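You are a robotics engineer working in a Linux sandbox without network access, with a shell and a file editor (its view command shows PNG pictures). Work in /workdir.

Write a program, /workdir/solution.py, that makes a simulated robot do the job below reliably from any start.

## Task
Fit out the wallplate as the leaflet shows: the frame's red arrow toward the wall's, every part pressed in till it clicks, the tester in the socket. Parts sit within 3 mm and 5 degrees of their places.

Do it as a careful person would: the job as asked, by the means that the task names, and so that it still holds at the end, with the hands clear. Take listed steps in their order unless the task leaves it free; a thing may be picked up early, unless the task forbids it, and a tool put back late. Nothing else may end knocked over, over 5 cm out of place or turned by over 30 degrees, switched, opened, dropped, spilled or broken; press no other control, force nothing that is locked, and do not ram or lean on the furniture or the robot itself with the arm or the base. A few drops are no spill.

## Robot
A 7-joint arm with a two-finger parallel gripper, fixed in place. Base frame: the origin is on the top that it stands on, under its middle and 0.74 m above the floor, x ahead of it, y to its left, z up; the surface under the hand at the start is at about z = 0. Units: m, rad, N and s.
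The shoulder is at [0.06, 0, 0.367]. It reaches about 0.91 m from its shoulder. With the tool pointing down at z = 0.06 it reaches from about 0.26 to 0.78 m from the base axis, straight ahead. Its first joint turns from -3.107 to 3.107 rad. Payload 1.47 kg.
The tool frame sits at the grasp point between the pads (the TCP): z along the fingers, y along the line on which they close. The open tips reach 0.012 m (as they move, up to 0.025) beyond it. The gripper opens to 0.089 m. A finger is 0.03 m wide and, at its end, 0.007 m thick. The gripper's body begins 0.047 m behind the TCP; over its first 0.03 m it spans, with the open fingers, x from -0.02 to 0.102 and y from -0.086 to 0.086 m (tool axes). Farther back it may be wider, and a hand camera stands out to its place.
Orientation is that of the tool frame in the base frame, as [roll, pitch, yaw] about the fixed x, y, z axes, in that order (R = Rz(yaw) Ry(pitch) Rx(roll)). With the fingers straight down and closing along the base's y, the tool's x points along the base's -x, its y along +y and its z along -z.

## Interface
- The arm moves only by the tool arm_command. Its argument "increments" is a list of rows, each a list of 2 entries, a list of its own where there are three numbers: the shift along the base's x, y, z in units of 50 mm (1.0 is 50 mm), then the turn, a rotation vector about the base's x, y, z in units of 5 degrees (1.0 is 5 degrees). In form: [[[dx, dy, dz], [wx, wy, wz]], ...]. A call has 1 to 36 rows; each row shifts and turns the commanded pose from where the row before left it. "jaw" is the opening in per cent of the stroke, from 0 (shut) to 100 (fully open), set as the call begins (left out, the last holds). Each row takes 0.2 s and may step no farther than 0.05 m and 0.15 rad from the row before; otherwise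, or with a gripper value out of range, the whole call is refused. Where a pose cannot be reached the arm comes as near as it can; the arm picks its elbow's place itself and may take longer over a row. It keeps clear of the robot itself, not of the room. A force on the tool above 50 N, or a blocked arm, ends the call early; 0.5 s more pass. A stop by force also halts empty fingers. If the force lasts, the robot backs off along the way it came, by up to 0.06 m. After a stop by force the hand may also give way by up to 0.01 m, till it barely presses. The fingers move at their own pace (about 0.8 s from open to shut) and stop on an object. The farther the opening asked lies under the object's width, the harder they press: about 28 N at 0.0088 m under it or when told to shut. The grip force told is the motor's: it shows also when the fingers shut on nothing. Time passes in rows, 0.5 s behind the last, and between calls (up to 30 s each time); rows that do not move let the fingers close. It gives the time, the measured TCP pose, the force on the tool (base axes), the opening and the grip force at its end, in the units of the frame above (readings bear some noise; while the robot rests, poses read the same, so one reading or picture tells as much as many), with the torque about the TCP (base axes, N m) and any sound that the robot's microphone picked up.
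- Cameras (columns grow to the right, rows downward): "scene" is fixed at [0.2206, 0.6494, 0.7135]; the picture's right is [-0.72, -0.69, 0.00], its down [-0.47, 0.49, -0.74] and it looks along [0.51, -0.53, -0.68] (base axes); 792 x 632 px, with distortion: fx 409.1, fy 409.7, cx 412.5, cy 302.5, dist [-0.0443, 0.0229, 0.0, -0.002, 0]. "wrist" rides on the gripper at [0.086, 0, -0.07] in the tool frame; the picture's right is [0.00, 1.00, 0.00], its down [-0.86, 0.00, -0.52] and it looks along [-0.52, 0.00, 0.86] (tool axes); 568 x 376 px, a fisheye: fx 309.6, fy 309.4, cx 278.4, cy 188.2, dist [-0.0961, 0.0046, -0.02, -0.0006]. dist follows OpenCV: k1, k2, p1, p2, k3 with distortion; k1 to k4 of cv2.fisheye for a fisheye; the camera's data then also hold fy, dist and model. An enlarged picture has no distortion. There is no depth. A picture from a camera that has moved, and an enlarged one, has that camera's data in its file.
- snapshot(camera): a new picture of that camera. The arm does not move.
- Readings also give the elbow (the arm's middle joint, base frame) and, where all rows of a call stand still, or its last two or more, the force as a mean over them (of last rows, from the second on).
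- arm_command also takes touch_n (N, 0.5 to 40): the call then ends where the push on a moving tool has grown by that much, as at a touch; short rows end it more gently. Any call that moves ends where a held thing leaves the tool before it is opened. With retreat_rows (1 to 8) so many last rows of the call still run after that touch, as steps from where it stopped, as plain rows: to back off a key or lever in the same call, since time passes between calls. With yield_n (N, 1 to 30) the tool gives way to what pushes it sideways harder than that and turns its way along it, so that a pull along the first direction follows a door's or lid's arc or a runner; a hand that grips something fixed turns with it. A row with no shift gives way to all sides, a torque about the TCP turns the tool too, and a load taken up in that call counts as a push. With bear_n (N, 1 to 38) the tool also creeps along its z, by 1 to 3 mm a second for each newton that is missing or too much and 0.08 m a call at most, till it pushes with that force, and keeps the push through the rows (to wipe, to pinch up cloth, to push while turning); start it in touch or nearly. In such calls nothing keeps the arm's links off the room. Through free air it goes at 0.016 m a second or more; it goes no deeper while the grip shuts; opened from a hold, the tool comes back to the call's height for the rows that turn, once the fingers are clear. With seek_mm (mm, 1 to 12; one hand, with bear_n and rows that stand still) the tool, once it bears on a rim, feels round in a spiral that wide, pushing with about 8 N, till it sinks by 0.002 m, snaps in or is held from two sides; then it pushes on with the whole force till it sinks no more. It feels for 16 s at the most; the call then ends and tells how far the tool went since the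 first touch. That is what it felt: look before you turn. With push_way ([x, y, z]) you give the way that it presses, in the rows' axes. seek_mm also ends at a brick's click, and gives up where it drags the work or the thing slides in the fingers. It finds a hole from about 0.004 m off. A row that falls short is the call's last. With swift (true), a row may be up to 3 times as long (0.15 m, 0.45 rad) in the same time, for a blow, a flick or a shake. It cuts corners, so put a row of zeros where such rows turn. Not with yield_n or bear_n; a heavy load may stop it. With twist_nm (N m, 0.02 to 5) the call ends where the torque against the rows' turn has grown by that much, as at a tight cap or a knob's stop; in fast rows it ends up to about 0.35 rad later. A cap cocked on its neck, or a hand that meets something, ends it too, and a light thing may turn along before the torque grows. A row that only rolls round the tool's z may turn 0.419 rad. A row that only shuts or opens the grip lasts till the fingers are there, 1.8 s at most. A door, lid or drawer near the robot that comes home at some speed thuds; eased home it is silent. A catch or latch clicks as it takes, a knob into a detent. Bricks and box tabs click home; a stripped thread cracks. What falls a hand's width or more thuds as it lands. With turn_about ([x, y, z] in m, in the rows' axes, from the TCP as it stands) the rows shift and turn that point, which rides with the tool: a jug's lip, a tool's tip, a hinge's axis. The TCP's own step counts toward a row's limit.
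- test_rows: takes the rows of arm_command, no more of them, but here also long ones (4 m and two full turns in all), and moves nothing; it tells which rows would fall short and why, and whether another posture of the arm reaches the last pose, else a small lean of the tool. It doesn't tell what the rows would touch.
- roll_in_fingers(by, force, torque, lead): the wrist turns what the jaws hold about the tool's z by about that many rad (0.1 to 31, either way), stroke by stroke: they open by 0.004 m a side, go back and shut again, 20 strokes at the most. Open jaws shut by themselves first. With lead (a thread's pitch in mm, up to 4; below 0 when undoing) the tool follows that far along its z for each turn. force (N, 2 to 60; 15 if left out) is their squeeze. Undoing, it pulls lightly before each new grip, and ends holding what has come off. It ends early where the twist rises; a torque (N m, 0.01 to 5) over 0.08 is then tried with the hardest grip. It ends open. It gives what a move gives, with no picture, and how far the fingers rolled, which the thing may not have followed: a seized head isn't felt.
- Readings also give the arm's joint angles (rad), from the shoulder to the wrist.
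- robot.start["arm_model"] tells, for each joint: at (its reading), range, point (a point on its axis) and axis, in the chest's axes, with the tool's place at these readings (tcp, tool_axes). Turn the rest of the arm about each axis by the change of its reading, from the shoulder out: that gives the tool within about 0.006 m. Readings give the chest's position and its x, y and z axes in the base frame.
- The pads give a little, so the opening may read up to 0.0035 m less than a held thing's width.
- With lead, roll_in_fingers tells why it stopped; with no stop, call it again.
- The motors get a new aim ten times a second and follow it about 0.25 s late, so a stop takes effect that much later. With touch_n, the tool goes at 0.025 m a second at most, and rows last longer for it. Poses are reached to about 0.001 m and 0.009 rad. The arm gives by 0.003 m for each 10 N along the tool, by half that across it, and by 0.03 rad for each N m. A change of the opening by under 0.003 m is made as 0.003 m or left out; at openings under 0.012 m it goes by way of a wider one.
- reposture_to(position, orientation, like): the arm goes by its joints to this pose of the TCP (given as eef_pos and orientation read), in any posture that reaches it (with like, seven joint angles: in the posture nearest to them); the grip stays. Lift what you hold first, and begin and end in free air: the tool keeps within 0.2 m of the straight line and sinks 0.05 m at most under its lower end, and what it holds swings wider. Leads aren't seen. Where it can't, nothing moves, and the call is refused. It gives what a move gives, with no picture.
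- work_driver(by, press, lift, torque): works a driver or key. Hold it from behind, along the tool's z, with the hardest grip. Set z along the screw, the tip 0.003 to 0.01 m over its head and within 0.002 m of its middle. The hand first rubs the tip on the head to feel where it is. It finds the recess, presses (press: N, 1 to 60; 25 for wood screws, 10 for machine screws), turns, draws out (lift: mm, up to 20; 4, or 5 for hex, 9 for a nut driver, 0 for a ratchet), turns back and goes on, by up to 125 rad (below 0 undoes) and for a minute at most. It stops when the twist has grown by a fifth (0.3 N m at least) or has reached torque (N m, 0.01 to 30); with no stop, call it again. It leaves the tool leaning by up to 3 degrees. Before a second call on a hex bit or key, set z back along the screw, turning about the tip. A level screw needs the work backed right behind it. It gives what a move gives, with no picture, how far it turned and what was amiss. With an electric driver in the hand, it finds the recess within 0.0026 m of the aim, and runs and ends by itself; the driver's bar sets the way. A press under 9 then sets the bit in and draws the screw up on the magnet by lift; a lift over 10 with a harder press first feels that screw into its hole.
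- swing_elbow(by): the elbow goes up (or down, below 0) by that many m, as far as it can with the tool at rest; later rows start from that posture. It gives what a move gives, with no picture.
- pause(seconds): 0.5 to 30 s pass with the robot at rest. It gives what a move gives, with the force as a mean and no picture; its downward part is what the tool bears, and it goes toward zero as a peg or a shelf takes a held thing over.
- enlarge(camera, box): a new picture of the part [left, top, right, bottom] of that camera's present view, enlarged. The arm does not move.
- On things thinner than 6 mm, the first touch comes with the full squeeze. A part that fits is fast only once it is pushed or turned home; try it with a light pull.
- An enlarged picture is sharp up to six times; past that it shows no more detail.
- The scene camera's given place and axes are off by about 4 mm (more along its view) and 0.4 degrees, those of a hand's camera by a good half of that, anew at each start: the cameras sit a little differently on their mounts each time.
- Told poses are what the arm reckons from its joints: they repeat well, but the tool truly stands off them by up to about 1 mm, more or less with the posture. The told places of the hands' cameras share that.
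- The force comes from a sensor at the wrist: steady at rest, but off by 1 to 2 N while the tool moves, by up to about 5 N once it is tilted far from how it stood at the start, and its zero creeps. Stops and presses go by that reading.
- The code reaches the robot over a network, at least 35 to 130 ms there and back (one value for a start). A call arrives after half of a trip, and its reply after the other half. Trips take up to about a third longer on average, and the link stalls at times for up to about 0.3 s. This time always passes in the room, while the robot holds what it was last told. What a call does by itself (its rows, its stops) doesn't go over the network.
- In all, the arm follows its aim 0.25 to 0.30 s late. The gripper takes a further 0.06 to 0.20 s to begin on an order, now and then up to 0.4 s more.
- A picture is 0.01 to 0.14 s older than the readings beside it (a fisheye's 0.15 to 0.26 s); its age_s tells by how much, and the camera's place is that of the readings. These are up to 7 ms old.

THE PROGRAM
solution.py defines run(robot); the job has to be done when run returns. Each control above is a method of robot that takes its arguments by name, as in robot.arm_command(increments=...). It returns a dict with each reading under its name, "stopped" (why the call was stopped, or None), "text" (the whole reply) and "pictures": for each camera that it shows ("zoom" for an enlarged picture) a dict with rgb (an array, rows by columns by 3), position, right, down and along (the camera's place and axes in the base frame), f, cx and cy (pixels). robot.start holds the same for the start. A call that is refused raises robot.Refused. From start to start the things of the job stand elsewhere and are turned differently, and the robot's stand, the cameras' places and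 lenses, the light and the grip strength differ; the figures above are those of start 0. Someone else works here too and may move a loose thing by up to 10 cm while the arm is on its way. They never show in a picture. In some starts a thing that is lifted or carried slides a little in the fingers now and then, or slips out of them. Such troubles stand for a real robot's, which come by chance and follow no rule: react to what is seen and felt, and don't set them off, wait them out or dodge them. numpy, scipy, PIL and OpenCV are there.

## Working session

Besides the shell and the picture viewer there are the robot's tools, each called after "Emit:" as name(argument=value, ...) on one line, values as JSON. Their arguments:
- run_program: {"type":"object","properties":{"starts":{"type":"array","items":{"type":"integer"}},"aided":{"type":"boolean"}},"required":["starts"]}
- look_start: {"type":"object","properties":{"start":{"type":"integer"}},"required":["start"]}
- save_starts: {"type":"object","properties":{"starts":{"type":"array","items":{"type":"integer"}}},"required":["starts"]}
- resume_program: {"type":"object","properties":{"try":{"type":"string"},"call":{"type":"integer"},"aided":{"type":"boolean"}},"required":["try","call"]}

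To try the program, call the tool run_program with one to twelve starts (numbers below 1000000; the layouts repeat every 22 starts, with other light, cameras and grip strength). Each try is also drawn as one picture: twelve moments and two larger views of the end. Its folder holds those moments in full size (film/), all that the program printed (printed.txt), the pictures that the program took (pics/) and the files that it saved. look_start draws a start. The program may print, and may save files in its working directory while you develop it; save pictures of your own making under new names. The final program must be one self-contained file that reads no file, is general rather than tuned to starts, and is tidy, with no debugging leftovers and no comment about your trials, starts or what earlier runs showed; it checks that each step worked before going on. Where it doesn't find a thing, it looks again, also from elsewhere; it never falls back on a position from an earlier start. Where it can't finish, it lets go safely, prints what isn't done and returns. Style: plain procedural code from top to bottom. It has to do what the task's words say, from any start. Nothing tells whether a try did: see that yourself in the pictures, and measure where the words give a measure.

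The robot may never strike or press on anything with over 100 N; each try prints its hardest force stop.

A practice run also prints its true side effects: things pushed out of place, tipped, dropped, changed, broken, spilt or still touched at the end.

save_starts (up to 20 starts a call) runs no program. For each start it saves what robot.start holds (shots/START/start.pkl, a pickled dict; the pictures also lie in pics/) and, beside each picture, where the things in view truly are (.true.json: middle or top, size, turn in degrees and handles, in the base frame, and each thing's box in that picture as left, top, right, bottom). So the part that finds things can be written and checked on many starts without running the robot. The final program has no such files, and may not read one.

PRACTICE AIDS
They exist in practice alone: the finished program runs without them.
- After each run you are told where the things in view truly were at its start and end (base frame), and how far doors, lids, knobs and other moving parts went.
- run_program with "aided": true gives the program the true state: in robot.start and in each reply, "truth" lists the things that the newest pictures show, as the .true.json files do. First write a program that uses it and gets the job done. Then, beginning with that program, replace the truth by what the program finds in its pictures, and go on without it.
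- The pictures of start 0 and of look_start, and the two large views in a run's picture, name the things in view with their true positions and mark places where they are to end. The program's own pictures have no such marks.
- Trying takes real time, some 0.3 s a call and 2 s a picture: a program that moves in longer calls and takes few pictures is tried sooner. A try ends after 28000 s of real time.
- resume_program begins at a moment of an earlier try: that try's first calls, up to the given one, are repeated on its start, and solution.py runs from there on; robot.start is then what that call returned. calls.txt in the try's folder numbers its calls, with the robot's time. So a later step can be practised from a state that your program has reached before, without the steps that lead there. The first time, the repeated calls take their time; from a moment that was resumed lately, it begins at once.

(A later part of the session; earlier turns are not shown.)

```bash
cd /workdir && cat s6_job.py
```

```text
# ---------------------------------------------------------------- finding things

LIKELY = 0.25
BOX_FLOOR = 4


def go_to_best(tools, costs, margin=15):
    """Travels to the cheapest of these tool poses that can be reached, and tells whether there was one."""
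    clear = hand_clear(tools, arm.gap, margin)
    if not clear.any():
        return False
    tools = tools[clear]
    joints, strains = postures(tools[:, None], [arm.joints] * len(tools))
    costs = np.array(costs)[clear] + strains
    for best in np.argsort(costs)[:3]:
        if np.isfinite(costs[best]) and find_way(joints[best]):
            travel(tools[best], joints[best])
            return True
    return False


def overlook(azimuth, radius, height):
    """A wide picture from high up: straight down, or back toward the robot when close to it. None if out of reach."""
    eye = moved(shift(x=60) @ turn(z=azimuth), np.array([(radius, 0, height)]))[0]
    if room.wall is not None:
        eye -= room.wall[:3, 1] * max(0, (eye - room.wall[:3, 3]) @ room.wall[:3, 1] - 170)
    tools = [shift(*eye) @ turn(z=azimuth + aside) @ turn(y=-31 * (radius > 400)) @ turn(x=180) @ shift(*-CAMERA[:3, 3])
             for aside in (0, 20, -20)]
    if not go_to_best(np.array(tools), (0, 1, 1)):
        return None
    return snapshot()


def look_at(centre, half, earlier=(), slant=15, side=UP):
    """An enlarged picture round a point, at about a slant from a side and unlike the earlier ones; or None."""
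    outward = shift(*centre) @ turn(z=heading(centre - 60 * X))
    tools = np.array([outward @ turn(x=aside, y=-lean) @ turn(z=roll) @ turn(x=180) @ shift(-25, 0, -90 - 0.6 * half)
                      for lean in (-20, 0, 20, 40, 55) for aside in (-25, 0, 25) for roll in range(0, 360, 45)])
    cameras = tools @ CAMERA
    costs = ((np.degrees(np.arccos(unit(cameras[:, :3, 3] - centre) @ unit(side))) - slant) / 15) ** 2
    for pic in earlier:
        costs += 5 * np.exp(-(np.linalg.norm(turned(inverse(pic.told) @ cameras), axis=1) / 60) ** 2)
    return close_up(centre, half) if go_to_best(tools, costs) else None


def views_round(centre, half):
    """Enlarged pictures of the space round a point, from all round; none if there is no place to look from."""
    pics = []
    while len(pics) < 4 and (pic := look_at(centre, half, pics, slant=20)):
        pics.append(pic)
    return pics if len(pics) == 4 else []


def wall_places(pic):
    """The places at which a wide picture shows yellow, with white round it and the top round that."""
    balance_white(pic)
    prepare(pic)
    fits, seen = shown(pic, pic.fits, GRID + 35 * UP)
    shares = [cv2.GaussianBlur(fits[..., PAINT[paint]] * seen, (0, 0), size / CELL)
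              for paint, size in (("yellow", 25), ("white", 60), ("top", 120))]
    return peaks_of(np.prod(shares, axis=0) * (RADIUS < 800), 80, 0.015)[:2]


def spot_wall():
    """The wall's rough pose, and a picture of it from high up that is close enough to tell it from the leaflet's."""
    ahead = heading(arm.tool[:3, 3] - 60 * X)
    for aside in (0, 40, -40, 80, -80, 20, -20):
        for place in wall_places(pic) if (pic := overlook(ahead + aside, 480, 500)) else []:
            if overlook(heading(place - 60 * X), 480, 500):
                pics = [close_up(place + WALL_HEIGHT * UP, 170)]
                T, quality = recognise(pics, "wall", guesses_at("wall", place, rests("wall")), 40, [])
                T, margin = right_way_round(pics, "wall", T, [])
                log("spot", place, round(quality, 2), round(margin))  # DEV
                if quality > 0.15 and margin > 50:
                    return T, pics
    raise RuntimeError("the wall is nowhere to be seen")


def find_wall():
    """Finds the wall, and fits its pose and the camera's mount to close views from all round."""
    room.wall, pics = spot_wall()
    assume_clutter()
    pics += views_round(room.wall[:3, 3], 130)
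    T, outline = refine(pics, SHAPES["wall"], room.wall, [], (5, 5, 0.03, 0.05, 0.05, 5),
                        (20, 14, 10, 7, 5, 3, 2, 1.2, 0.8), calibrate=True)
    room.wall = right_way_round(pics, "wall", T, [])[0]
    log("wall", room.wall[:3, 3].round(1), turned(room.wall).round(2), round(outline, 2), eyes.fix[:3, 3].round(1), turned(eyes.fix).round(2))  # DEV
    if outline < 0.33 or len(pics) < 4:
        raise RuntimeError("the wall could not be measured")


def survey():
    """Maps the top round the wall."""
    ahead = heading(room.wall[:3, 3] - 60 * X)
    open_to(STROKE)
    pics = [overlook(ahead + aside, radius, 420) for aside, radius in
            ((-45, 370), (0, 370), (45, 370), (40, 480), (22, 620), (0, 550), (-25, 550), (-40, 480))]
    log("  survey", [pic is not None for pic in pics].count(True))  # DEV
    map_room([pic for pic in pics if pic is not None])


def forget(kind, T, pic):
    """Clears a part off the map, with whatever the picture shows to be bare top round it."""
    near = np.linalg.norm(GRID[..., :2] - middle_of(SHAPES[kind], T)[:2], axis=-1) < SHAPES[kind].radius + 35
    prepare(pic)
    hidden = np.zeros_like(near)
    hidden[near] = cast(SHAPES[kind], T, eye_of(pic), unit(GRID[near] - eye_of(pic)))[1] >= 0
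    gone = grown(hidden | (footprint(SHAPES[kind], T) > 0), 5) > 0
    gone[near] |= bare_at([pic], GRID[near])
    room.clutter[gone] = 0
    room.paints[gone] = np.eye(len(PAINTS))[PAINT["top"]]
    redraw()


def checked(pics, kind, T, quality):
    """A recognised pose and how sure it is: not at all if another module fits better."""
    rivals = MODULES if kind in MODULES else [kind]
    best = max(rivals, key=lambda rival: sum(judge(pic, SHAPES[rival], T, known_things())[0] for pic in pics))
    log("  identify", kind, best, round(quality, 2), T[:3, 3].round(1), turned(T).round(0), len(pics))  # DEV
    return T, quality * (best == kind)


def sure(kind, T, quality, views):
    """Whether a recognition will do. The knob has many lookalikes down on the top, and the large parts have none."""
    if kind == "knob":
        return quality > (0.55 if T[2, 3] > WALL_HEIGHT - 3 else 0.72 if views == 1 else 0.62)
    return quality > (0.62 if views == 1 else 0.35 if kind in LARGE else 0.43)


def identify(pics, kind, guesses, scope):
    return checked(pics, kind, *recognise(pics, kind, guesses, scope, known_things()))


def keyed(kind, T, pics):
    """Turns a part's pose the right way round, where that matters, with more pictures till it is plain."""
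    if kind not in ("frame", "tester", "knob") and (kind != "red" or T[2, 2] < 0.9):
        return T
    ends = T[:3, 2] * (1, 1, 0)
    for side in (UP - ends, UP + ends, UP - ends, None):
        T, margin = right_way_round(pics, kind, T, known_things())
        log("  margin", round(margin))  # DEV
        if margin > 22 or side is None:
            return T
        if pic := look_at(T[:3, 3], SHAPES[kind].radius + 30, pics, 10, side):
            pics = pics + [pic]
            T = refine(pics, SHAPES[kind], T, known_things(), (2, 2, 0.1, 0.2, 0.2, 2), (2, 1, 0.6))[0]


def examine(kind, places):
    """Looks for a part that rests on the top at each place, from elsewhere too if in doubt. Gives its pose, or None."""
    for place in places:
        pics = []
        while len(pics) < 3 and (pic := look_at(place + 12 * UP, SHAPES[kind].radius + 30, pics)):
            pics.append(pic)
            T, quality = identify(pics, kind, guesses_at(kind, place, rests(kind)), 20)
            if sure(kind, T, quality, len(pics)):
                forget(kind, T, pic)
                return keyed(kind, T, pics)
            if quality < LIKELY and (len(pics) > 1 or not arm.whim):
                break
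    return None


def search_round(kind, centre, scope):
    """Looks from all round for a part that may have fallen anyhow near a point. Gives its pose, or None.

    A large part that lies squarely on the wall changes few of its paints, so it is tried at the point itself too.
    """
    body = SHAPES[kind]
    if pics := views_round(centre, body.radius + scope):
        for place in [*strange_places(pics, body, centre, scope, known_things())] + [centre] * (kind in LARGE):
            T, quality = checked(pics, kind, *recognise_loose(pics, kind, place, known_things()))
            if sure(kind, T, quality, len(pics)):
                forget(kind, T, pics[0])
                return keyed(kind, T, pics)
    return None


def knob_on_white():
    """Looks for the knob on the wall's white face, where only its shading shows. Gives its pose, or None."""
    x, y = on_wall_axes()
    face, rims = (abs(x) < 100) & (abs(y) < 85), np.zeros(RADIUS.shape, np.float32)
    points = GRID[face] + (room.heights[face, None] + 8) * UP
    rims[face] = sum(rim_seen(pic, points, 11) for pic in views_round(room.wall[:3, 3], 125)) / 4
    log("  rims", [(p[:2].tolist(), round(float(under(rims, p)), 2)) for p in peaks_of(rims, 15, 0.5)[:4]])  # DEV
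    for place in peaks_of(rims, 15, 0.7)[:3]:
        place[2] = under(room.heights, place)
        pics = views_round(place + 8 * UP, 40)
        fits = [refine(pics, SHAPES["knob"], T, known_things(), (5, 5, 2, 3, 3, 10), (4, 3, 2, 1.5, 1, 0.6))
                for T in guesses_at("knob", place, rests("knob"))]
        T, outline = max(fits, key=lambda item: item[1])
        log("  faint", round(outline, 2), T[:3, 3].round(1), turned(T).round())  # DEV
        if outline > 0.6:
            return keyed("knob", T, pics)
    return None


def find(kind, count):
    """Looks for a part where it was last seen, if it has been, and then at so many likely places."""
    places = room.last_seen + likely_places(kind, rests(kind), count)
    if (T := examine(kind, places)) is not None:
        return T
    for place in places[:4]:
        if (T := search_round(kind, place + 20 * UP, 35)) is not None:
            return T
    raise RuntimeError(f"the {kind} part was not found")


def find_in_box():
    """The kind and pose of a part that lies in the wall's box, or None."""
    if not (pics := views_round(room.wall[:3, 3], 70)):
        raise RuntimeError("there is no place from which to look into the wall's box")
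    found = [(*identify(pics, kind, guesses_at(kind, (*place[:2], BOX_FLOOR), [way]), 15), kind)
             for kind in (*MODULES, "tester", "knob")
             for place in strange_places(pics, SHAPES[kind], room.wall[:3, 3] - 20 * UP, 48, known_things())[:1]
             for way in rests(kind)]
    T, quality, kind = max(found, key=lambda item: item[1], default=(None, 0, None))
    return (kind, T) if quality > LIKELY else None


# ---------------------------------------------------------------- handling

DOWN = [0, 0, -1]
TROUBLES = (RuntimeError, ValueError, cv2.error)


def last_look(kind, T):
    """A part's pose as it shows from the hand's place: by its edges, which glare spares, or else by its paints."""
    body = SHAPES[kind]
    pics = [close_up(middle_of(body, T), body.radius + 20)]
    seen, quality = refine(pics, body, T, known_things(), (3, 3, 0.03, 0.1, 0.1, 3), (3, 2, 1.5, 1, 0.6))
    log("  last", round(quality, 2), (seen - T)[:3, 3].round(1))  # DEV
    if quality < 0.6:
        seen, quality = max((seen, quality - 0.2), identify(pics, kind, [T], 10), key=lambda item: item[1])
    if quality < 0.33:
        raise RuntimeError(f"the {kind} part is no longer where it was")
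    return pose(T[:3, :3], seen[:3, 3]) if kind == "knob" and abs(T[2, 2]) > 0.99 else seen


def seen_in_hand(held):
    """The held part's pose in the tool frame as a new picture shows it, and the share of its outline that agrees."""
    body, T = SHAPES[held.kind], arm.tool @ held.seen
    pic = close_up(middle_of(body, T), body.radius + 15)
    T, outline = refine([pic], body, T, known_things(), (3, 0.5, 1.5, 0.5, 5, 1), (4, 2.5, 1.5, 1, 0.6),
                        arm.tool[:3, :3])
    return inverse(arm.tool) @ T, outline


def release(gap):
    """Opens the fingers and draws them back, slowly at first."""
    arm.held = None
    open_to(gap)
    clear = backed(arm.tool, BACK_OFF)
    follow([backed(arm.tool, distance) for distance in (1, 2, 4, 6, 9, 14)])
    slide(clear)


def pick(kind, T, grasp):
    """Takes a part after a last look at it, notes how it sits between the fingers, and lifts it."""
    width = grasp.pinch.width
    open_to(grasp.gap)
    travel(backed(grasp.tool, BACK_OFF), grasp.joints)
    T = last_look(kind, T)
    tool = T @ grasp.grip
    slide(tool, step=5, touch_n=4)
    if distance_from(tool) > 3:
        release(grasp.gap)
        raise RuntimeError(f"the fingers met something on their way to the {kind} part")
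    stand_still(6, jaw=0)
    if not (15 if grasp.pinch.rough else max(width - 4, 1.5)) < arm.gap < width + 2:
        release(grasp.gap)
        raise RuntimeError(f"the fingers did not close on the {kind} part as they should")
    place = inverse(arm.tool) @ T
    place[1, 3] = inverse(grasp.grip)[1, 3]
    held = SimpleNamespace(kind=kind, width=arm.gap, grasp=grasp, lay=T, pose=place, seen=place)
    held.seen, held.outline = seen_in_hand(held)
    log("  picked", round(arm.gap, 1), "of", round(width, 1), (arm.tool - tool)[:3, 3].round(1), "bias", (held.seen - held.pose)[:3, 3].round(1), turned(held.seen @ inverse(held.pose)).round(1), round(held.outline, 2))  # DEV
    arm.held = held
    slide(raised(arm.tool, LIFT))


def check_hold():
    """Follows a small shift of the part between the fingers. Tells whether it still sits well enough."""
    held = arm.held
    seen, outline = seen_in_hand(held)
    now = seen @ inverse(held.seen) @ held.pose
    drift = np.linalg.norm((inverse(now) - held.grasp.grip)[:3, 3])
    log("  hold", round(outline, 2), (now - held.pose)[:3, 3].round(1), turned(now @ inverse(held.pose)).round(1))  # DEV
    if outline < 0.5 * held.outline or drift > 5 or np.linalg.norm(turned(now @ held.grasp.grip)) > 8:
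        return False
    held.pose, held.seen = now, seen
    return True


def set_down(move):
    """Lowers the held part at the move's goal till it touches, and lets go."""
    travel(move.run[0], move.joints)
    if not move.grasp.pinch.rough:
        check_hold()
    tool = move.goal @ inverse(arm.held.pose)
    slide(raised(tool, 40))
    slide(raised(tool, -8), step=2, touch_n=2)
    log("  set", (arm.tool - tool)[:3, 3].round(1))  # DEV
    release(move.gap)


def push_home(forces, lowest=0):
    """Pushes down harder and harder, till a click or a lowest height, and eases off. Tells whether it clicked."""
    snaps = arm.snaps
    for force in forces:
        if arm.snaps == snaps and arm.tool[2, 3] > lowest:
            stand_still(10, bear_n=force, push_way=DOWN)
            log("  push", force, (inverse(room.wall) @ arm.tool)[:3, 3].round(1), arm.snaps - snaps)  # DEV
    stand_still(8, bear_n=2, push_way=DOWN)
    return arm.snaps > snaps


def insert(move, seat):
    """Feels the held part into its seat, pushes it as far as is good for it, and lets go.

    A part that the fingers cannot take down into its seat is aimed closely over it, and let go there.
    """
    travel(move.run[0], move.joints)
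    for _ in range(2):
        if not check_hold():
            raise RuntimeError(f"the {seat.kind} part has slid in the fingers")
        tool = move.goal @ inverse(arm.held.pose)
        off = lambda: (inverse(room.wall)[:3, :3] @ (arm.tool - tool)[:3, 3]).round(1)  # DEV
        slide(raised(tool, seat.entry + 8))
        hook("hover", seat)  # DEV
        for _ in range(1 if seat.forces else 5):
            slide(raised(tool, seat.short), step=2, touch_n=3)
            log("  touch", off())  # DEV
            if np.hypot(*(arm.tool - tool)[:2, 3]) < 0.5:
                break
        for _ in range(2):
            if arm.tool[2, 3] - tool[2, 3] > seat.rim:
                stand_still(5, bear_n=5, seek_mm=3, push_way=DOWN)
                log("  seek", off())  # DEV
        if arm.tool[2, 3] - tool[2, 3] < seat.rim and np.hypot(*(arm.tool - tool)[:2, 3]) < 5:
            clicked = seat.forces and push_home(seat.forces, tool[2, 3] + seat.short)
            if clicked or arm.tool[2, 3] - tool[2, 3] < seat.firm:
                log("  eased", off())  # DEV
                return release(arm.held.width + seat.play)
        slide(raised(arm.tool, seat.entry + 15))
    raise RuntimeError(f"the {seat.kind} part would not go into its seat")


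def press(seat):
    """Presses a part that lies in its seat home with the fingertips. If it sticks, they rub it round a little."""
    place, line, gap = seat.press
    open_to(gap)
    tools = np.array([backed(room.wall @ seat.pose @ facing(-Z, sign * line, place), tip_reach(gap) + 35)
                      for sign in both(1)])
    if not go_to_best(tools, (0, 0), margin=2.5):
        raise RuntimeError(f"the {seat.kind} part is out of the fingertips' reach")
    level = arm.tool[2, 3] - 35
    slide(raised(arm.tool, -37), step=2, touch_n=3)
    log("  down", round(arm.tool[2, 3] - level, 1))  # DEV
    if arm.tool[2, 3] - level < seat.firm + 1 and not push_home([20]):
        for forces in ([20], [20, 30]):
            spiral = [shift(*turn(z=36 * k)[:3, 0] * min(1 + k / 10, 4, 35 - k)) @ arm.tool for k in range(36)]
            follow(spiral, bear_n=4, touch_n=15, push_way=DOWN)
            if push_home(forces):
                break
    release(gap)


def drag(move):
    """Sets the shut fingertips on a part and draws it along."""
    above, first, last = move.run
    open_to(0)
    travel(above, move.joints)
    slide(raised(first, 8), step=5, touch_n=4)
    slide(raised(first, -4), step=1, touch_n=3)
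    log("  down", (arm.tool - first)[:3, 3].round(1))  # DEV
    if distance_from(first) < 8:
        slide(last @ inverse(first) @ arm.tool, step=1.5, bear_n=5, push_way=DOWN)
        log("  dragged", (arm.tool - last)[:3, 3].round(1))  # DEV
    slide(backed(raised(arm.tool, 8), BACK_OFF))


def free_hand():
    """Lifts the hand, and puts what it holds down at a free spot, lying as it did."""
    slide(raised(arm.tool, np.clip(200 - arm.tool[2, 3], 0, LIFT)))
    if held := arm.held:
        moves = resting_moves(held.kind, [held.grasp], grounded(SHAPES[held.kind], held.lay), arm.tool[:3, 3])
        if not moves:
            raise RuntimeError(f"there is no place to put the {held.kind} part down")
        set_down(moves[0])


def finish():
    """Ends with the hand empty and clear. As a last resort, what it holds is lowered and let go on the spot."""
    try:
        free_hand()
    except (*TROUBLES, arm.robot.Refused):
        if arm.held:
            arm.held = None
            slide(raised(arm.tool, -arm.tool[2, 3]), touch_n=2)
            release(arm.gap + 10)


# ---------------------------------------------------------------- the job

def seat_for(kind, place, heights, press, turns=(0, 180), forces=(20, 30), play=9):
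    """Where a part ends on the wall, the turns that it may have there, and how it goes in.

    Four heights over that place tell where the part may first touch (entry), has found its way in (rim), stands
    by itself (firm), and is taken at most while held (short). It is pushed with the forces and let go with some
    play between the fingers. Press is the place for the fingertips on it, their line of closing, and their opening.
    """
    entry, rim, firm, short = heights
    return SimpleNamespace(kind=kind, pose=shift(*place), entry=entry, rim=rim, firm=firm, short=short, press=press,
                           turns=turns, forces=forces, play=play)


def slot_for(kind, column, row):
    return seat_for(kind, (25 * column, 24.4 * row, 2.5), (31, 6, 5, -3), ((0, 5, 8.5), X, 26),
                    turns=(0,) if kind == "red" else (0, 180), play=9 if column < 0 else 3.5)


STEPS = [
    seat_for("frame", (0, 0, 2.5), (10, 5, 4, -3), ((0, 0, 0), Y, 80), turns=(0,)),
    slot_for("black", -1, -1), slot_for("yellow", -1, 0), slot_for("white", -1, 1),
    slot_for("red", 1, -1), slot_for("white", 1, 0), slot_for("blue", 1, 1),
    seat_for("cover", (0, 0, 11), (20, 14, 14, 10.5), ((0, 0, 0), Y, 85), forces=()),
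    seat_for("tester", (25, -24.4, 3), (28, 17.2, 10.5, 9.5), ((0, 0, 45), X, 12), turns=(0,), forces=(8, 11, 14, 18)),
    seat_for("knob", (25, 24.4, 12), (10, 5, 4, -3), ((0, 0, 15), Y, 0), turns=range(0, 360, 45)),
]


def in_seat(seat, T):
    """Whether a part at pose T lies in its seat, though perhaps not yet home."""
    off = inverse(room.wall @ seat.pose) @ T
    angles = [np.linalg.norm(turned(off @ turn(z=angle))) for angle in seat.turns]
    upright = off[2, 2] > 0.98 if seat.kind == "knob" else min(angles) < 10
    return upright and np.hypot(*off[:2, 3]) < 3 and off[2, 3] < seat.firm + 1


def bring(seat, T):
    """Takes a part from pose T into its seat with as many regrips as it needs. A cramped one is drawn out first."""
    kind = seat.kind
    for count in range(7):
        room.last_seen = [middle_of(SHAPES[kind], T) * (1, 1, 0)]
        move = next_move(kind, T, seat)
        log("  cost", move and round(move.cost, 1))  # DEV
        if move is None or (move.cost > CRAMPED and count < 2):
            move = drag_move(kind, T, open_places(kind, T)) or move
        if move is None:
            raise RuntimeError(f"there is no way to take the {kind} part")
        log("  move", move.fits, round(move.cost, 1), "lean", round(lean_of(move.grasp.tool if move.grasp else move.run[0])), round(lean_of(move.run[1])), "gap", move.grasp and round(move.grasp.gap, 1), move.goal[:3, 3].round())  # DEV
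        if move.grasp is None:
            drag(move)
        else:
            pick(kind, T, move.grasp)
            if move.fits:
                return insert(move, seat)
            set_down(move)
        way = np.linspace(middle_of(SHAPES[kind], move.goal) * (1, 1, 0), room.last_seen[0], 4)
        T = examine(kind, way[:1] if move.grasp else way)
        if T is None:
            raise RuntimeError(f"the {kind} part is not where it was left")
    raise RuntimeError(f"the {kind} part could not be turned to fit")


def clear_box():
    """Takes out whatever lies in the wall's box, first drawing it to the middle if it lies too near a side."""
    for _ in range(5):
        if not (found := find_in_box()):
            return
        kind, T = found
        move = next_move(kind, T, next(seat for seat in STEPS if seat.kind == kind), aside=True)
        log("  box", kind, move and round(move.cost, 1), (inverse(room.wall) @ T @ shift(*SHAPES[kind].middle))[:3, 3].round(1))  # DEV
        if (move is None or move.cost > CRAMPED) and (way := drag_move(kind, T, [room.wall[:3, 3]])):
            drag(way)
        elif move:
            pick(kind, T, move.grasp)
            set_down(move)
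            survey()
    raise RuntimeError("the wall's box could not be cleared")


def all_home():
    """Whether the clicks that were heard, less those undone, account for one part more than is fitted."""
    return arm.snaps - arm.pops > len(room.fitted)


def look_again(kind):
    """Frees the hand, and looks for a part where it last lay and round the wall. Gives its pose, or None."""
    free_hand()
    survey()
    T = examine(kind, room.last_seen)
    if T is None:
        T = search_round(kind, room.wall[:3, 3] + 20 * UP, 110)
    return knob_on_white() if T is None and kind == "knob" else T


def fit(seat):
    """Fits a part, starting afresh after each trouble. An earlier part that springs out is pressed home again."""
    snaps, pops, room.last_seen = arm.snaps, arm.pops, []
    for attempt in range(10):
        arm.whim = np.clip(attempt - 1, 0, 3) / 2
        try:
            T = look_again(seat.kind) if attempt else None
            astray = T is not None and not in_seat(seat, T)
            if T is not None and not astray:
                press(seat)
            if T is None and seat is STEPS[0]:
                clear_box()
            if astray or arm.snaps == snaps:
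                bring(seat, find(seat.kind, 6 + 2 * attempt) if T is None else T)
            for other in STEPS[len(room.fitted)::-1]:
                if not all_home() and (other is seat or arm.pops > pops):
                    press(other)
        except (*TROUBLES, arm.robot.Refused) as trouble:
            print(f"Trouble with the {seat.kind} part: {trouble}.")
        if all_home():
            room.fitted.append((SHAPES[seat.kind], room.wall @ seat.pose))
            return redraw()
    raise RuntimeError(f"the {seat.kind} part did not click home")


def get_bearings():
    """Finds the wall and maps the top round it, starting afresh after a trouble."""
    for attempt in range(3):
        room.wall, eyes.fix, arm.whim = None, np.eye(4), attempt / 2
        assume_clutter()
        try:
            slide(raised(arm.tool, max(0, 340 - arm.tool[2, 3])))
            find_wall()
            return survey()
        except (*TROUBLES, arm.robot.Refused) as trouble:
            print(f"Trouble with the wall: {trouble}.")
    raise RuntimeError("the wall was not found")


def run(robot):
    arm.robot = robot
    read_model(robot.start)
    note(robot.start)
    try:
        get_bearings()
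        for seat in STEPS:
            checkpoint(seat)  # DEV
            fit(seat)
        print("The wallplate is fitted out.")
    except (*TROUBLES, robot.Refused) as trouble:
        print(f"Stopped: {trouble}. Not fitted:", ", ".join(seat.kind for seat in STEPS[len(room.fitted):]))
    finish()
```

```bash
cd /workdir && cat s3_room.py; cat mk.sh; cat x14.py; cat devtail.py
```

```text
# ---------------------------------------------------------------- the map of the room

CELL = 2.5
GRID = np.stack(np.meshgrid(np.arange(-300, 950, CELL), np.arange(-900, 900, CELL), [0], indexing="ij"), -1)[:, :, 0]
GRID = GRID.astype(np.float32)
RADIUS = np.hypot(GRID[..., 0] - 60, GRID[..., 1])
STAND = np.where(RADIUS < 70, 430, 100 * ((abs(GRID[..., 0]) < 142) & (abs(GRID[..., 1] - 45) < 177))
                 + 700 * (np.hypot(GRID[..., 0] + 95, GRID[..., 1] - 170) < 40)).astype(np.float32)
LOOSE_HEIGHT, LEAFLET_HEIGHT = 100, 280

room = SimpleNamespace(wall=None, fitted=[], clutter=None, table=None, paints=None, heights=None, layers={},
                       last_seen=[])


def known_things():
    return [(SHAPES["wall"], room.wall)] + room.fitted


def grown(cells, margin):
    """Spreads each cell's value over an octagon of about that radius."""
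    straight = round(0.4 * margin / CELL)
    cells = cv2.dilate(cells.astype(np.float32), np.ones((2 * straight + 1,) * 2))
    return cv2.dilate(cells, cv2.getStructuringElement(cv2.MORPH_CROSS, (3, 3)),
                      iterations=round(margin / CELL) - straight)


def under(cells, points):
    """The map's values under points."""
    index = np.clip(((points[..., :2] - GRID[0, 0, :2]) / CELL + 0.5).astype(int), 0, np.array(cells.shape[:2]) - 1)
    return cells[index[..., 0], index[..., 1]]


def peaks_of(cells, radius, least):
    """The places at which the map's values are highest within a radius, and over a least value; the highest first."""
    places = GRID[(cells >= grown(cells, radius)) & (cells > least)].astype(float)
    return list(places[np.argsort(-under(cells, places))])


def footprint(body, T):
    """A body's height over each cell."""
    heights = np.zeros(RADIUS.shape, np.float32)
    eye = middle_of(body, T) + 5000 * UP
    near = np.linalg.norm(GRID[..., :2] - eye[:2], axis=-1) < body.radius + CELL
    rays = unit(GRID[near] + T[2, 3] * UP - eye)
    heights[near] = np.maximum(eye[2] + cast(body, T, eye, rays)[0] * rays[:, 2], 0)
    return heights


def redraw():
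    """Puts the clutter, the robot's stand, the wall and the fitted parts into one height map."""
    things = [footprint(*thing) for thing in known_things()] if room.wall is not None else []
    room.heights, room.layers = np.max([room.clutter, STAND] + things, axis=0), {}


def layer(margin):
    """The height map with everything that stands on the top made larger by a margin."""
    if margin not in room.layers:
        room.layers[margin] = grown(room.heights + margin * (room.heights > 0), margin)
    return room.layers[margin]


def on_wall_axes():
    """Each cell's x and y in the wall's frame."""
    return np.moveaxis(moved(inverse(room.wall), GRID)[..., :2], -1, 0)


def assume_clutter():
    """Takes the top as covered all over, with leaflets that lean back anywhere beyond the wall."""
    beyond = on_wall_axes()[1] - 165 if room.wall is not None else RADIUS - 250
    room.clutter = np.clip(2.2 * beyond, LOOSE_HEIGHT, LEAFLET_HEIGHT).astype(np.float32)
    redraw()


def shown(pic, image, points):
    """An image's values where points show in a picture, and which points show there beside the hand."""
    at, inside = pixels(pic, points)
    index = np.where(inside[..., None], at + 0.5, 0).astype(int)
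    return image[index[..., 1], index[..., 0]], inside & (pic.blind[index[..., 1], index[..., 0]] == 0)


def prepare(pic):
    """Notes a picture's paints, and where the top and the hand show in it."""
    pic.fits = paint_fits(blurred(pic, 1.2))
    pic.bare = cv2.erode(np.uint8(pic.fits[..., PAINT["top"]] > 0.95), np.ones((3, 3))) > 0
    pic.blind = np.zeros(pic.bare.shape, np.uint8)
    for part in pic.hand.solids[:-2]:
        outline = pixels(pic, moved(pic.told @ inverse(CAMERA), part.corners))[0]
        cv2.fillConvexPoly(pic.blind, cv2.convexHull(outline.astype(np.int32)), 1)
    pic.blind = cv2.dilate(pic.blind, np.ones((15, 15)))


def bare_at(pics, points):
    """Whether some picture shows the bare top at or behind each point."""
    return np.any([np.logical_and(*shown(pic, pic.bare, points)) for pic in pics], axis=0)


def map_room(pics):
    """Carves the height map from pictures taken all round, and notes the paints that show over each cell."""
    for pic in pics:
        prepare(pic)
    bare = bare_at(pics, GRID)
    wide = cv2.morphologyEx(np.uint8(bare), cv2.MORPH_OPEN, np.ones((15, 15)))
    hull = cv2.fillConvexPoly(np.zeros_like(wide), cv2.convexHull(cv2.findNonZero(wide)), 1)
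    room.table = cv2.erode(hull, np.ones((7, 7))) > 0
    x, y = on_wall_axes()
    assume_clutter()
    room.clutter[bare | (~room.table & (y < 150)) | ((abs(x) < 104) & (abs(y) < 89))] = 0
    for height in (4, 8, 12, 16, 21, 26, 32, 40, 50, 65, 80, 100, 130, 160, 200):
        doubt = room.table & (room.clutter > height)
        room.clutter[doubt] = np.where(bare_at(pics, GRID[doubt] + height * UP), height, room.clutter[doubt])
    room.clutter = cv2.medianBlur(room.clutter, 3)
    room.clutter[room.clutter < 6] = 0
    redraw()
    room.paints = paints_from_above(pics)


def paints_from_above(pics):
    """How well each paint fits what lies over each cell, by the pictures that look down on it most steeply."""
    covered = room.table & (grown(room.clutter, 10) > 0) & (STAND == 0)
    points = GRID[covered] + 12 * UP
    bare = np.eye(len(PAINTS), dtype=np.float32)[PAINT["top"]]
    fits, weights = 1e-6 * bare, 1e-6
    for pic in pics:
        values, seen = shown(pic, pic.fits, points)
        rays = unit(points - eye_of(pic))
        seen &= cast_all(known_things(), eye_of(pic), rays)[0] > np.linalg.norm(points - eye_of(pic), axis=1)
        weight = (seen * rays[:, 2] ** 16)[:, None]
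        fits, weights = fits + weight * values, weights + weight
    paints = np.tile(bare, (*RADIUS.shape, 1))
    paints[covered] = fits / weights
    return paints


def likely_places(kind, ways, count):
    """The places on the map that look most like a part with the bare top round it and are near the wall.

    Glare can make a dark face grey, and a likeness in one paint counts for less than one in several.
    """
    body = SHAPES[kind]
    span = round((body.radius + 12) / CELL)
    x, y = np.mgrid[-span:span + 1, -span:span + 1] * CELL
    rays = unit(np.c_[x.ravel(), y.ravel(), np.full(x.size, -5000)])
    paints = np.ascontiguousarray(np.moveaxis(room.paints, -1, 0))
    paints[PAINT["dark"]] = np.maximum(paints[PAINT["dark"]], 0.6 * paints[PAINT["grey"]])
    best = np.zeros(RADIUS.shape, np.float32)
    for T in guesses_at(kind, (0, 0, 0), ways):
        drawn = cast(body, T, 5000 * UP, rays)[1].reshape(x.shape)
        masks = {p: drawn == p for p in np.unique(drawn[drawn >= 0]) if (drawn == p).sum() > 0.1 * (drawn >= 0).sum()}
        masks[PAINT["top"]] = grown(drawn >= 0, 10) > grown(drawn >= 0, 2.5)
        shares = [cv2.filter2D(paints[p], -1, np.float32(mask / mask.sum())) for p, mask in masks.items()]
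        best = np.maximum(best, np.prod(shares, axis=0) * shares[-1] ** 2 * (1 if len(masks) > 2 else 0.5))
    best *= ((grown(room.clutter, 10) > 0) & (RADIUS < 920)) / (1 + (np.hypot(*on_wall_axes()) / 500) ** 6)
    return peaks_of(best, body.radius, 0.005)[:count]
#!/bin/bash
# mk.sh [experiment.py]: dev build;  mk.sh final: clean build
cd /workdir
if [ "$1" = final ]; then cat s[0-9]_*.py | grep -v '# DEV$' > solution.py; else cat s[0-9]_*.py $1 devtail.py > solution.py; fi
python3 -m py_compile solution.py && wc -l solution.py


def experiment(robot):
    restore('/workdir/runs/027_start93/state7.pkl'); note(robot.pause(seconds=0.5))
    fit(STEPS[7])


import pickle, time, traceback, builtins
def log(*a, **k):
    with open('log.txt', 'a') as f: builtins.print(*a, file=f)
def print(*a, **k):
    log(*a); builtins.print(*[str(x)[:200] if not str(x).startswith('Trace') else x for x in a], '@', getattr(arm.robot, 'n', 0))
class Counted:
    def __init__(self, robot): self.r, self.n, self.start, self.Refused = robot, 0, robot.start, robot.Refused
    def __getattr__(self, name):
        def call(**kw):
            self.n += 1
            try: rep = getattr(self.r, name)(**kw)
            except self.Refused as x:
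                log('    REFUSED', self.n, name, str(x)[:20], arm.joints.round(2), np.round(kw.get('like', 0), 2)); raise
            if 't' in rep: self.t = rep['t']
            if 'truth' in rep and rep['truth']: self.truth = rep['truth']
            if rep.get('stopped') and 'as much as was asked' not in rep['stopped']: log('    STOP', self.n, name, rep['stopped'][:160])
            if rep.get('heard') and rep['heard'] != 'snap': log('    HEARD', self.n, name, rep['heard'])
            return rep
        return call
if 'hook' not in globals():
    def hook(*a): pass
def checkpoint(seat):
    i = [k for k, s in enumerate(STEPS) if s is seat][0] if seat is not None else 'x'
    log('STEP', i, getattr(seat, 'kind', ''), 'call', arm.robot.n, 't', round(arm.robot.t), 'cpu', round(time.process_time()), flush=True)
    pickle.dump(dict(eyes=vars(eyes), model=arm.model, lens=arm.lens, n=arm.robot.n, wall=room.wall, fitted=[([k for k in SHAPES if SHAPES[k] is b][0], T) for b, T in room.fitted],
                     clutter=room.clutter.astype(np.uint16), table=room.table,
                     paints=None if room.paints is None else cv2.imencode('.png', np.uint8(room.paints.reshape(500, -1) * 255))[1]), open(f'state{i}.pkl', 'wb'))
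def restore(path):
    d = pickle.load(open(path, 'rb')); vars(eyes).update(d['eyes']); arm.model, arm.lens = d['model'], d['lens']
    room.wall, room.fitted, room.clutter, room.table = d['wall'], [(SHAPES[k], T) for k, T in d['fitted']], d['clutter'].astype(np.float32), d['table']
    if d['paints'] is not None: room.paints = cv2.imdecode(d['paints'], 0).reshape(500, 720, -1).astype(np.float32) / 255
    if room.paints is not None and room.paints.shape[2] == 9: room.paints = np.insert(room.paints, 7, room.paints[..., 6], axis=2)
    arm.snaps, arm.pops = len(room.fitted), 0
    redraw(); return d
real_run = run
def run(robot):
    np.set_printoptions(suppress=True, linewidth=200)
    robot = arm.robot = Counted(robot)
    try: (experiment if 'experiment' in globals() else real_run)(robot)
    except Exception: print(traceback.format_exc()[-900:])
    print('END call', robot.n, 't', round(getattr(robot, 't', 0)), 'cpu', round(time.process_time()))
```

```bash
cd /workdir && cat s4_arm.py; sed -n '600,680p' runs/035_start106/calls.txt | cut -c1-200
```

```text
# ---------------------------------------------------------------- the arm

STROKE = 88.8
STILL = [[0, 0, 0], [0, 0, 0]]
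DICE = np.random.default_rng(0)

# Whim is how much chance enters the choice of views and grasps, so that one that failed is not taken for ever.
arm = SimpleNamespace(robot=None, model=None, lens=None, tool=None, joints=None, gap=None, held=None,
                      snaps=0, pops=0, whim=0)


def read_model(start):
    """Takes in the arm's joints and the hand camera's lens."""
    model, chest = start["arm_model"], np.array(start["chest position"])
    points, axes = 1000 * (model["point"] + chest), unit(model["axis"])
    twists = np.zeros((7, 4, 4))
    twists[:, :3, :3], twists[:, :3, 3] = np.cross(np.eye(3), axes[:, None]), np.cross(points, axes)
    tool = facing(model["tool_axes"][2], model["tool_axes"][1], 1000 * (model["tcp"] + chest))
    arm.model = SimpleNamespace(at=np.array(model["at"]), limits=np.array(model["range"]).T, points=points,
                                axes=axes, twists=twists, tool=tool)
    arm.lens = picture(start["pictures"]["wrist"], STROKE)


def links(joints):
    """The tool's pose, and a point on each joint's axis with its direction, for an array of postures."""
    model = arm.model
    angles = (joints - model.at)[..., None, None]
    frames = np.eye(4) + np.sin(angles) * model.twists + (1 - np.cos(angles)) * (model.twists @ model.twists)
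    for j in range(1, 7):
        frames[:, j] = frames[:, j - 1] @ frames[:, j]
    points, axes = (np.einsum("njab,jb->nja", frames[..., :3, :3], v) for v in (model.points, model.axes))
    return frames[:, 6] @ model.tool, points + frames[..., :3, 3], axes


def solve(tools, joints, rounds):
    """Postures near the given ones that reach tool poses, and whether each does."""
    for _ in range(rounds):
        at, points, axes = links(joints)
        spin = np.cross(at[:, :3, :3], tools[:, :3, :3], axis=1).sum(2) / 2
        sine = np.linalg.norm(spin, axis=1) + 1e-9
        angle = np.arctan2(sine, ((at[:, :3, :3] * tools[:, :3, :3]).sum((1, 2)) - 1) / 2)
        miss = np.c_[(tools - at)[:, :3, 3] / 300, spin * (angle / sine)[:, None]]
        slopes = np.concatenate([np.cross(axes, at[:, None, :3, 3] - points) / 300, axes], 2)
        step = (slopes @ np.linalg.solve(slopes.swapaxes(1, 2) @ slopes + 2e-3 * np.eye(6), miss[..., None]))[..., 0]
        step /= np.maximum(1, abs(step).max(1, keepdims=True) / 0.4)
        joints = np.clip(joints + step, arm.model.limits[0] + 0.15, arm.model.limits[1] - 0.15)
    return joints, np.linalg.norm(miss, axis=1) < 0.003


@lru_cache(maxsize=None)
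def hand_points(gap):
    """Points on the fingers with their links, and points on the gripper's body and camera."""
    hand = hand_shape(gap)
    points = np.vstack([hand.corners, hand.marks, CAMERA_BODY.corners, CAMERA_BODY.marks])
    points = points[np.unique(np.round(points / 5), axis=0, return_index=True)[1]].astype(np.float32)
    return points[points[:, 2] > -35], points[points[:, 2] <= -35]


def above_map(points, margin):
    """Whether all the points of each set lie over the height map, by a margin."""
    return (points[..., 2] > under(layer(margin), points)).all(-1)


def hand_clear(tools, gap, margin):
    """Whether the hand keeps a margin from everything at each pose; its body keeps a wider one."""
    fingers, body = (moved(tools.astype(np.float32), points) for points in hand_points(round(gap)))
    return above_map(fingers, margin) & above_map(body, margin + 5) & (body[..., 2].min(-1) > 10)


def distance_to(points, start, end):
    """The least distance of each set of points from a stretch of line."""
    run, offsets = (end - start)[:, None], points - start[:, None]
    share = np.clip((offsets * run).sum(-1) / (run * run).sum(-1), 0, 1)
    return np.linalg.norm(offsets - share[..., None] * run, axis=-1).min(-1)


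def arm_clear(joints):
    """Whether forearm and wrist keep off the room, and the hand off the arm, in each posture."""
    tools, points, axes = links(joints)
    shoulder, elbow, wrist = points[:, 1], points[:, 3], points[:, 5]
    forearm = wrist - 300 * axes[:, 4]
    cuff = moved(tools, np.array([(0, 0, -200.0), (0, 0, -250)]))
    bones = np.concatenate([np.linspace(wrist, forearm, 7, axis=1), elbow[:, None], cuff], 1)
    hand = moved(tools, np.vstack([CAMERA_BODY.corners[::2], hand_shape(60).corners[::7]]))
    return (above_map(bones, 60) & (bones[..., 2].min(1) > 70)
            & (distance_to(hand, wrist, forearm) > 55) & (distance_to(hand, shoulder, elbow) > 90))


def postures(runs, starts, sloth=0.15):
    """For each run of tool poses, the best posture at its first from which the arm can follow it, and a cost.

    Sloth is the cost of each radian from the run's start posture. The cost is infinite where there is no posture.
    """
    seeds = np.array([(0, 0.2, 0, 1.6, roll, 1.2, twist) for roll in (0, -1.4, 1.4) for twist in (0, -2, 2)])
    joints = np.tile(seeds, (len(runs), 1))
    runs, starts = (np.repeat(values, len(seeds), axis=0) for values in (runs, starts))
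    joints[:, 0] = np.arctan2(runs[:, 0, 1, 3], runs[:, 0, 0, 3] - 60)
    joints, good = solve(runs[:, 0], joints, 35)
    costs = sloth * abs(joints - starts).max(1) + abs(joints) @ [0, 0, 0.3, 0, 0.15, 0, 0.05]
    costs += np.where(good, arm.whim * DICE.uniform(-1, 1, len(costs) // len(seeds)).repeat(len(seeds)), np.inf)
    index = np.flatnonzero(good)
    for k in range(runs.shape[1]):
        later, good = solve(runs[index, k], joints[index], 10)
        swing = abs(later - joints[index]).max(1, initial=0)
        costs[index] += np.where(good & arm_clear(later) & (swing < 0.9), swing ** 2, np.inf)
        costs[index] += 2 * np.maximum(0, 0.35 - abs(later[:, 5]))
    best = costs.reshape(-1, len(seeds)).argmin(1) + np.arange(0, len(costs), len(seeds))
    return joints[best], costs[best]


def through(stops, step, stride=np.inf):
    """Postures that lead through the given ones, without the first: a step apart at most, and the tool a stride."""
    stops = np.array(stops)
    runs = np.linalg.norm(np.diff(links(stops)[0][:, :3, 3], axis=0), axis=1)
    counts = np.maximum(abs(np.diff(stops, axis=0)).max(1) / step, runs / stride).astype(int) + 2
    return np.vstack([np.linspace(a, b, count)[1:] for a, b, count in zip(stops, stops[1:], counts)])


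def straightened(first, last):
    """Postures that lead from one to another with the fingers near a straight line."""
    joints = np.vstack([first, through([first, last], 0.6)])
    tools = links(joints)[0]
    tools[:, :3, 3] = np.linspace(tools[0, :3, 3], tools[-1, :3, 3], len(tools))
    return list(solve(tools, joints, 15)[0])


def way_clear(joints, margin):
    """Whether the arm, and what it holds, keep a margin along these postures. It may begin in a cramped one."""
    tools = links(joints)[0]
    points = np.vstack(hand_points(round(arm.gap)))
    if arm.held:
        points = np.vstack([points, moved(arm.held.pose, SHAPES[arm.held.kind].marks[::3])])
    points, easy = moved(tools, points), arm_clear(joints)
    return above_map(points, margin).all() and points[..., 2].min() > margin and easy[easy.argmax():].all()


def find_way(goal):
    """Postures that lead from the present one to a goal, as low as leaves room; None if there is no way."""
    ends = np.array([arm.joints, goal])
    lifts = (0, 50, 120, 220, 330)
    lifted = [solve(shift(z=lift) @ links(ends)[0], ends, 20)[0] for lift in lifts]
    pairs = sorted(itertools.product(range(len(lifts)), repeat=2), key=lambda pair: sum(pair) + max(pair))
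    for margin, (a, b) in itertools.product((30, 15, 5), pairs):
        first, last = lifted[a][0], lifted[b][1]
        for stops in [straightened(first, last), [first, last]] if arm.held else [[first, last]]:
            if way_clear(through(stops, 0.04), margin) and way_clear(through([last, goal], 0.04), 2.5):
                return [arm.joints] * (a > 0) + stops + [goal] * (b > 0)
    return None


def note(reading):
    """Takes in the arm's readings, and raises if what it held has gone."""
    arm.tool = pose(Rotation.from_euler("xyz", reading["orientation"]).as_matrix(), 1000 * np.array(reading["eef_pos"]))
    arm.joints, arm.gap = np.array(reading["joint angles"]), 1000 * reading["grip_width"]
    heard = str(reading.get("heard"))
    arm.snaps, arm.pops = arm.snaps + heard.count("snap"), arm.pops + heard.count("pop")
    if arm.held and arm.gap < max(arm.held.width - 12, 1.5):
        kind, arm.held = arm.held.kind, None
        raise RuntimeError(f"the {kind} part slipped out of the fingers")
    return reading


def follow(tools, **options):
    """Moves the tool through poses, a row for each."""
    rows = [[((b - a)[:3, 3] / 50).tolist(), (turned(b @ inverse(a)) / 5).tolist()]
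            for a, b in zip([arm.tool, *tools], tools)]
    return note(arm.robot.arm_command(increments=rows, **options))


def slide(tool, step=20, **options):
    """Moves the tool straight to a pose, in rows of at most a step."""
    run, spin = (tool - arm.tool)[:3, 3], turned(tool @ inverse(arm.tool))
    count = min(36, 1 + int(max(np.linalg.norm(run) / step, np.linalg.norm(spin) / 5)))
    return follow([pose((turn(*spin * share) @ arm.tool)[:3, :3], arm.tool[:3, 3] + run * share)
                   for share in np.arange(1, count + 1) / count], **options)


def stand_still(rows, **options):
    return note(arm.robot.arm_command(increments=[STILL] * rows, **options))


def open_to(gap):
    stand_still(5, jaw=min(100, 100 * gap / STROKE))


def distance_from(tool):
    """How far the tool is from a pose, counting a degree as a millimetre."""
    return np.linalg.norm([*(tool - arm.tool)[:3, 3], *turned(tool @ inverse(arm.tool))])


def swing_to(tool, joints):
    """Takes the arm to a nearby posture by its joints or, where that is refused, by rows along the same way."""
    angles = Rotation.from_matrix(tool[:3, :3]).as_euler("xyz")
    try:
        reading = note(arm.robot.reposture_to(position=(tool[:3, 3] / 1000).tolist(), orientation=angles.tolist(),
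                                              like=joints.tolist()))
    except arm.robot.Refused:
        reading = follow([*links(np.linspace(arm.joints, joints, 31)[1:])[0], tool])
    if reading["stopped"] and distance_from(tool) > 15:
        raise RuntimeError("the arm was stopped on its way")


def travel(tool, goal):
    """Takes the arm to a tool pose in a posture, round whatever is in the way. Plans anew if the arm strays.

    A part is carried in short strides, which gather little speed.
    """
    for _ in range(4):
        stops = find_way(goal)
        if stops is None:
            raise RuntimeError("there is no clear way for the arm")
        steps = through(stops, 0.8, 50 if arm.held else np.inf)
        for joints, target in zip(steps, [*links(steps)[0][:-1], tool]):
            swing_to(target, joints)
            if abs(arm.joints - joints).max() > 0.5:
                log("  strayed", (arm.joints - joints).round(1))  # DEV
                break
        if distance_from(tool) < 8:
            return
    raise RuntimeError("the arm fell short of its aim")


def snapshot():
    note(arm.robot.pause(seconds=0.5))
    return picture(arm.robot.snapshot(camera="wrist")["pictures"]["wrist"], arm.gap)


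def close_up(centre, half):
    """An enlarged picture of the space round a point."""
    note(arm.robot.pause(seconds=0.5))
    arm.lens.told = arm.tool @ CAMERA
    size = np.array(arm.lens.rgb.shape[1::-1])
    span = half * arm.lens.focus[0] / np.linalg.norm(centre - eye_of(arm.lens))
    at = np.clip(pixels(arm.lens, centre[None])[0][0], 0, size)
    box = [int(v) for corner in (at - span, at + span) for v in np.clip(corner, 0, size)]
    return picture(arm.robot.enlarge(camera="wrist", box=box)["pictures"]["zoom"], arm.gap)
600 886.4 s reposture_to
601 887.3 s reposture_to
602 888.4 s pause
603 888.4 s enlarge
604 889.3 s arm_command
605 891.7 s arm_command
606 893.7 s arm_command
607 895.5 s arm_command
608 896.7 s arm_command
609 899.1 s arm_command
610 900.8 s reposture_to
611 902.5 s reposture_to
612 903.5 s reposture_to
613 908.1 s arm_command
614 911.2 s arm_command
615 912.4 s arm_command
616 914.0 s arm_command
617 915.8 s arm_command
618 917.0 s arm_command
619 922.1 s reposture_to
620 923.6 s reposture_to
621 925.1 s reposture_to
622 926.1 s pause
623 926.2 s enlarge
624 928.4 s reposture_to
625 930.1 s reposture_to
626 931.8 s reposture_to
627 933.4 s reposture_to
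628 935.1 s reposture_to
629 936.8 s reposture_to
630 937.9 s reposture_to
631 938.9 s pause
632 939.0 s enlarge
633 940.3 s reposture_to
634 941.7 s reposture_to
635 943.1 s reposture_to
636 944.2 s pause
637 944.2 s enlarge
638 951.1 s arm_command
639 952.5 s reposture_to
640 953.7 s reposture_to
641 957.3 s arm_command
642 960.2 s arm_command
643 968.0 s arm_command
644 969.4 s arm_command
645 971.2 s reposture_to
646 972.2 s pause
647 972.3 s enlarge
648 976.1 s arm_command
649 977.6 s reposture_to
650 979.0 s reposture_to
651 980.5 s reposture_to
652 982.0 s reposture_to
653 983.0 s pause
654 983.1 s enlarge
655 986.6 s arm_command
656 988.8 s arm_command
657 989.8 s pause
658 989.9 s enlarge
659 991.3 s arm_command
660 992.4 s reposture_to
661 993.4 s reposture_to
662 994.4 s reposture_to
663 995.3 s reposture_to
664 996.3 s reposture_to
665 997.3 s reposture_to
666 998.2 s reposture_to
667 999.2 s reposture_to
668 1000.1 s reposture_to
669 1001.2 s pause
670 1001.2 s enlarge
671 1002.1 s arm_command
672 1007.3 s arm_command
673 1009.3 s arm_command
674 1011.1 s arm_command
675 1012.3 s arm_command
676 1014.1 s reposture_to
677 1015.1 s pause
678 1015.2 s enlarge
679 1018.3 s arm_command
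680 1019.9 s reposture_to
```

```bash
cd /workdir && ./mk.sh && cat lg.sh && cat t22.py && ls runs/035_start106 runs/035_start106/film && tail -5 runs/035_start106/calls.txt
```

```text
1828 solution.py
#!/bin/bash
grep -v "STOP.*it sank" $1/${2:-log.txt} | sed 's/stopped in row [0-9]*: //; s/the force on the tool changed.*got/T/; s/it sank and.*measured one/S/; s/None//g; s/  */ /g' | cut -c1-120
from dev import *
def tile(run,names,size=400):
    return [cv2.putText(cv2.resize(cv2.imread(f'runs/{run}/pics/{n}.png'),(size,size),interpolation=cv2.INTER_AREA),run[4:]+' '+n,(4,14),0,0.5,(0,255,255),1) for n in names]
def zooms(run,lo,hi): return [n for n in bycall(run,lo,hi) if "zoom" in n]
if __name__=='__main__':
    a=sys.argv[1:];ims=[]
    for i in range(0,len(a),3): ims+=tile(a[i],zooms(a[i],int(a[i+1]),int(a[i+2])))
    print(len(ims));sheet(ims,'tmp/a.png',4)
runs/035_start106:
calls.txt
film
film.png
pics
printed.txt
solution.py

runs/035_start106/film:
00_0s.png
01_47s.png
02_98s.png
03_164s.png
04_260s.png
05_406s.png
06_653s.png
07_808s.png
08_994s.png
09_1224s.png
10_1506s.png
11_1833s.png
1285 1827.0 s arm_command
1286 1829.0 s arm_command
1287 1830.8 s arm_command
1288 1832.0 s arm_command
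1289 1833.1 s arm_command
```

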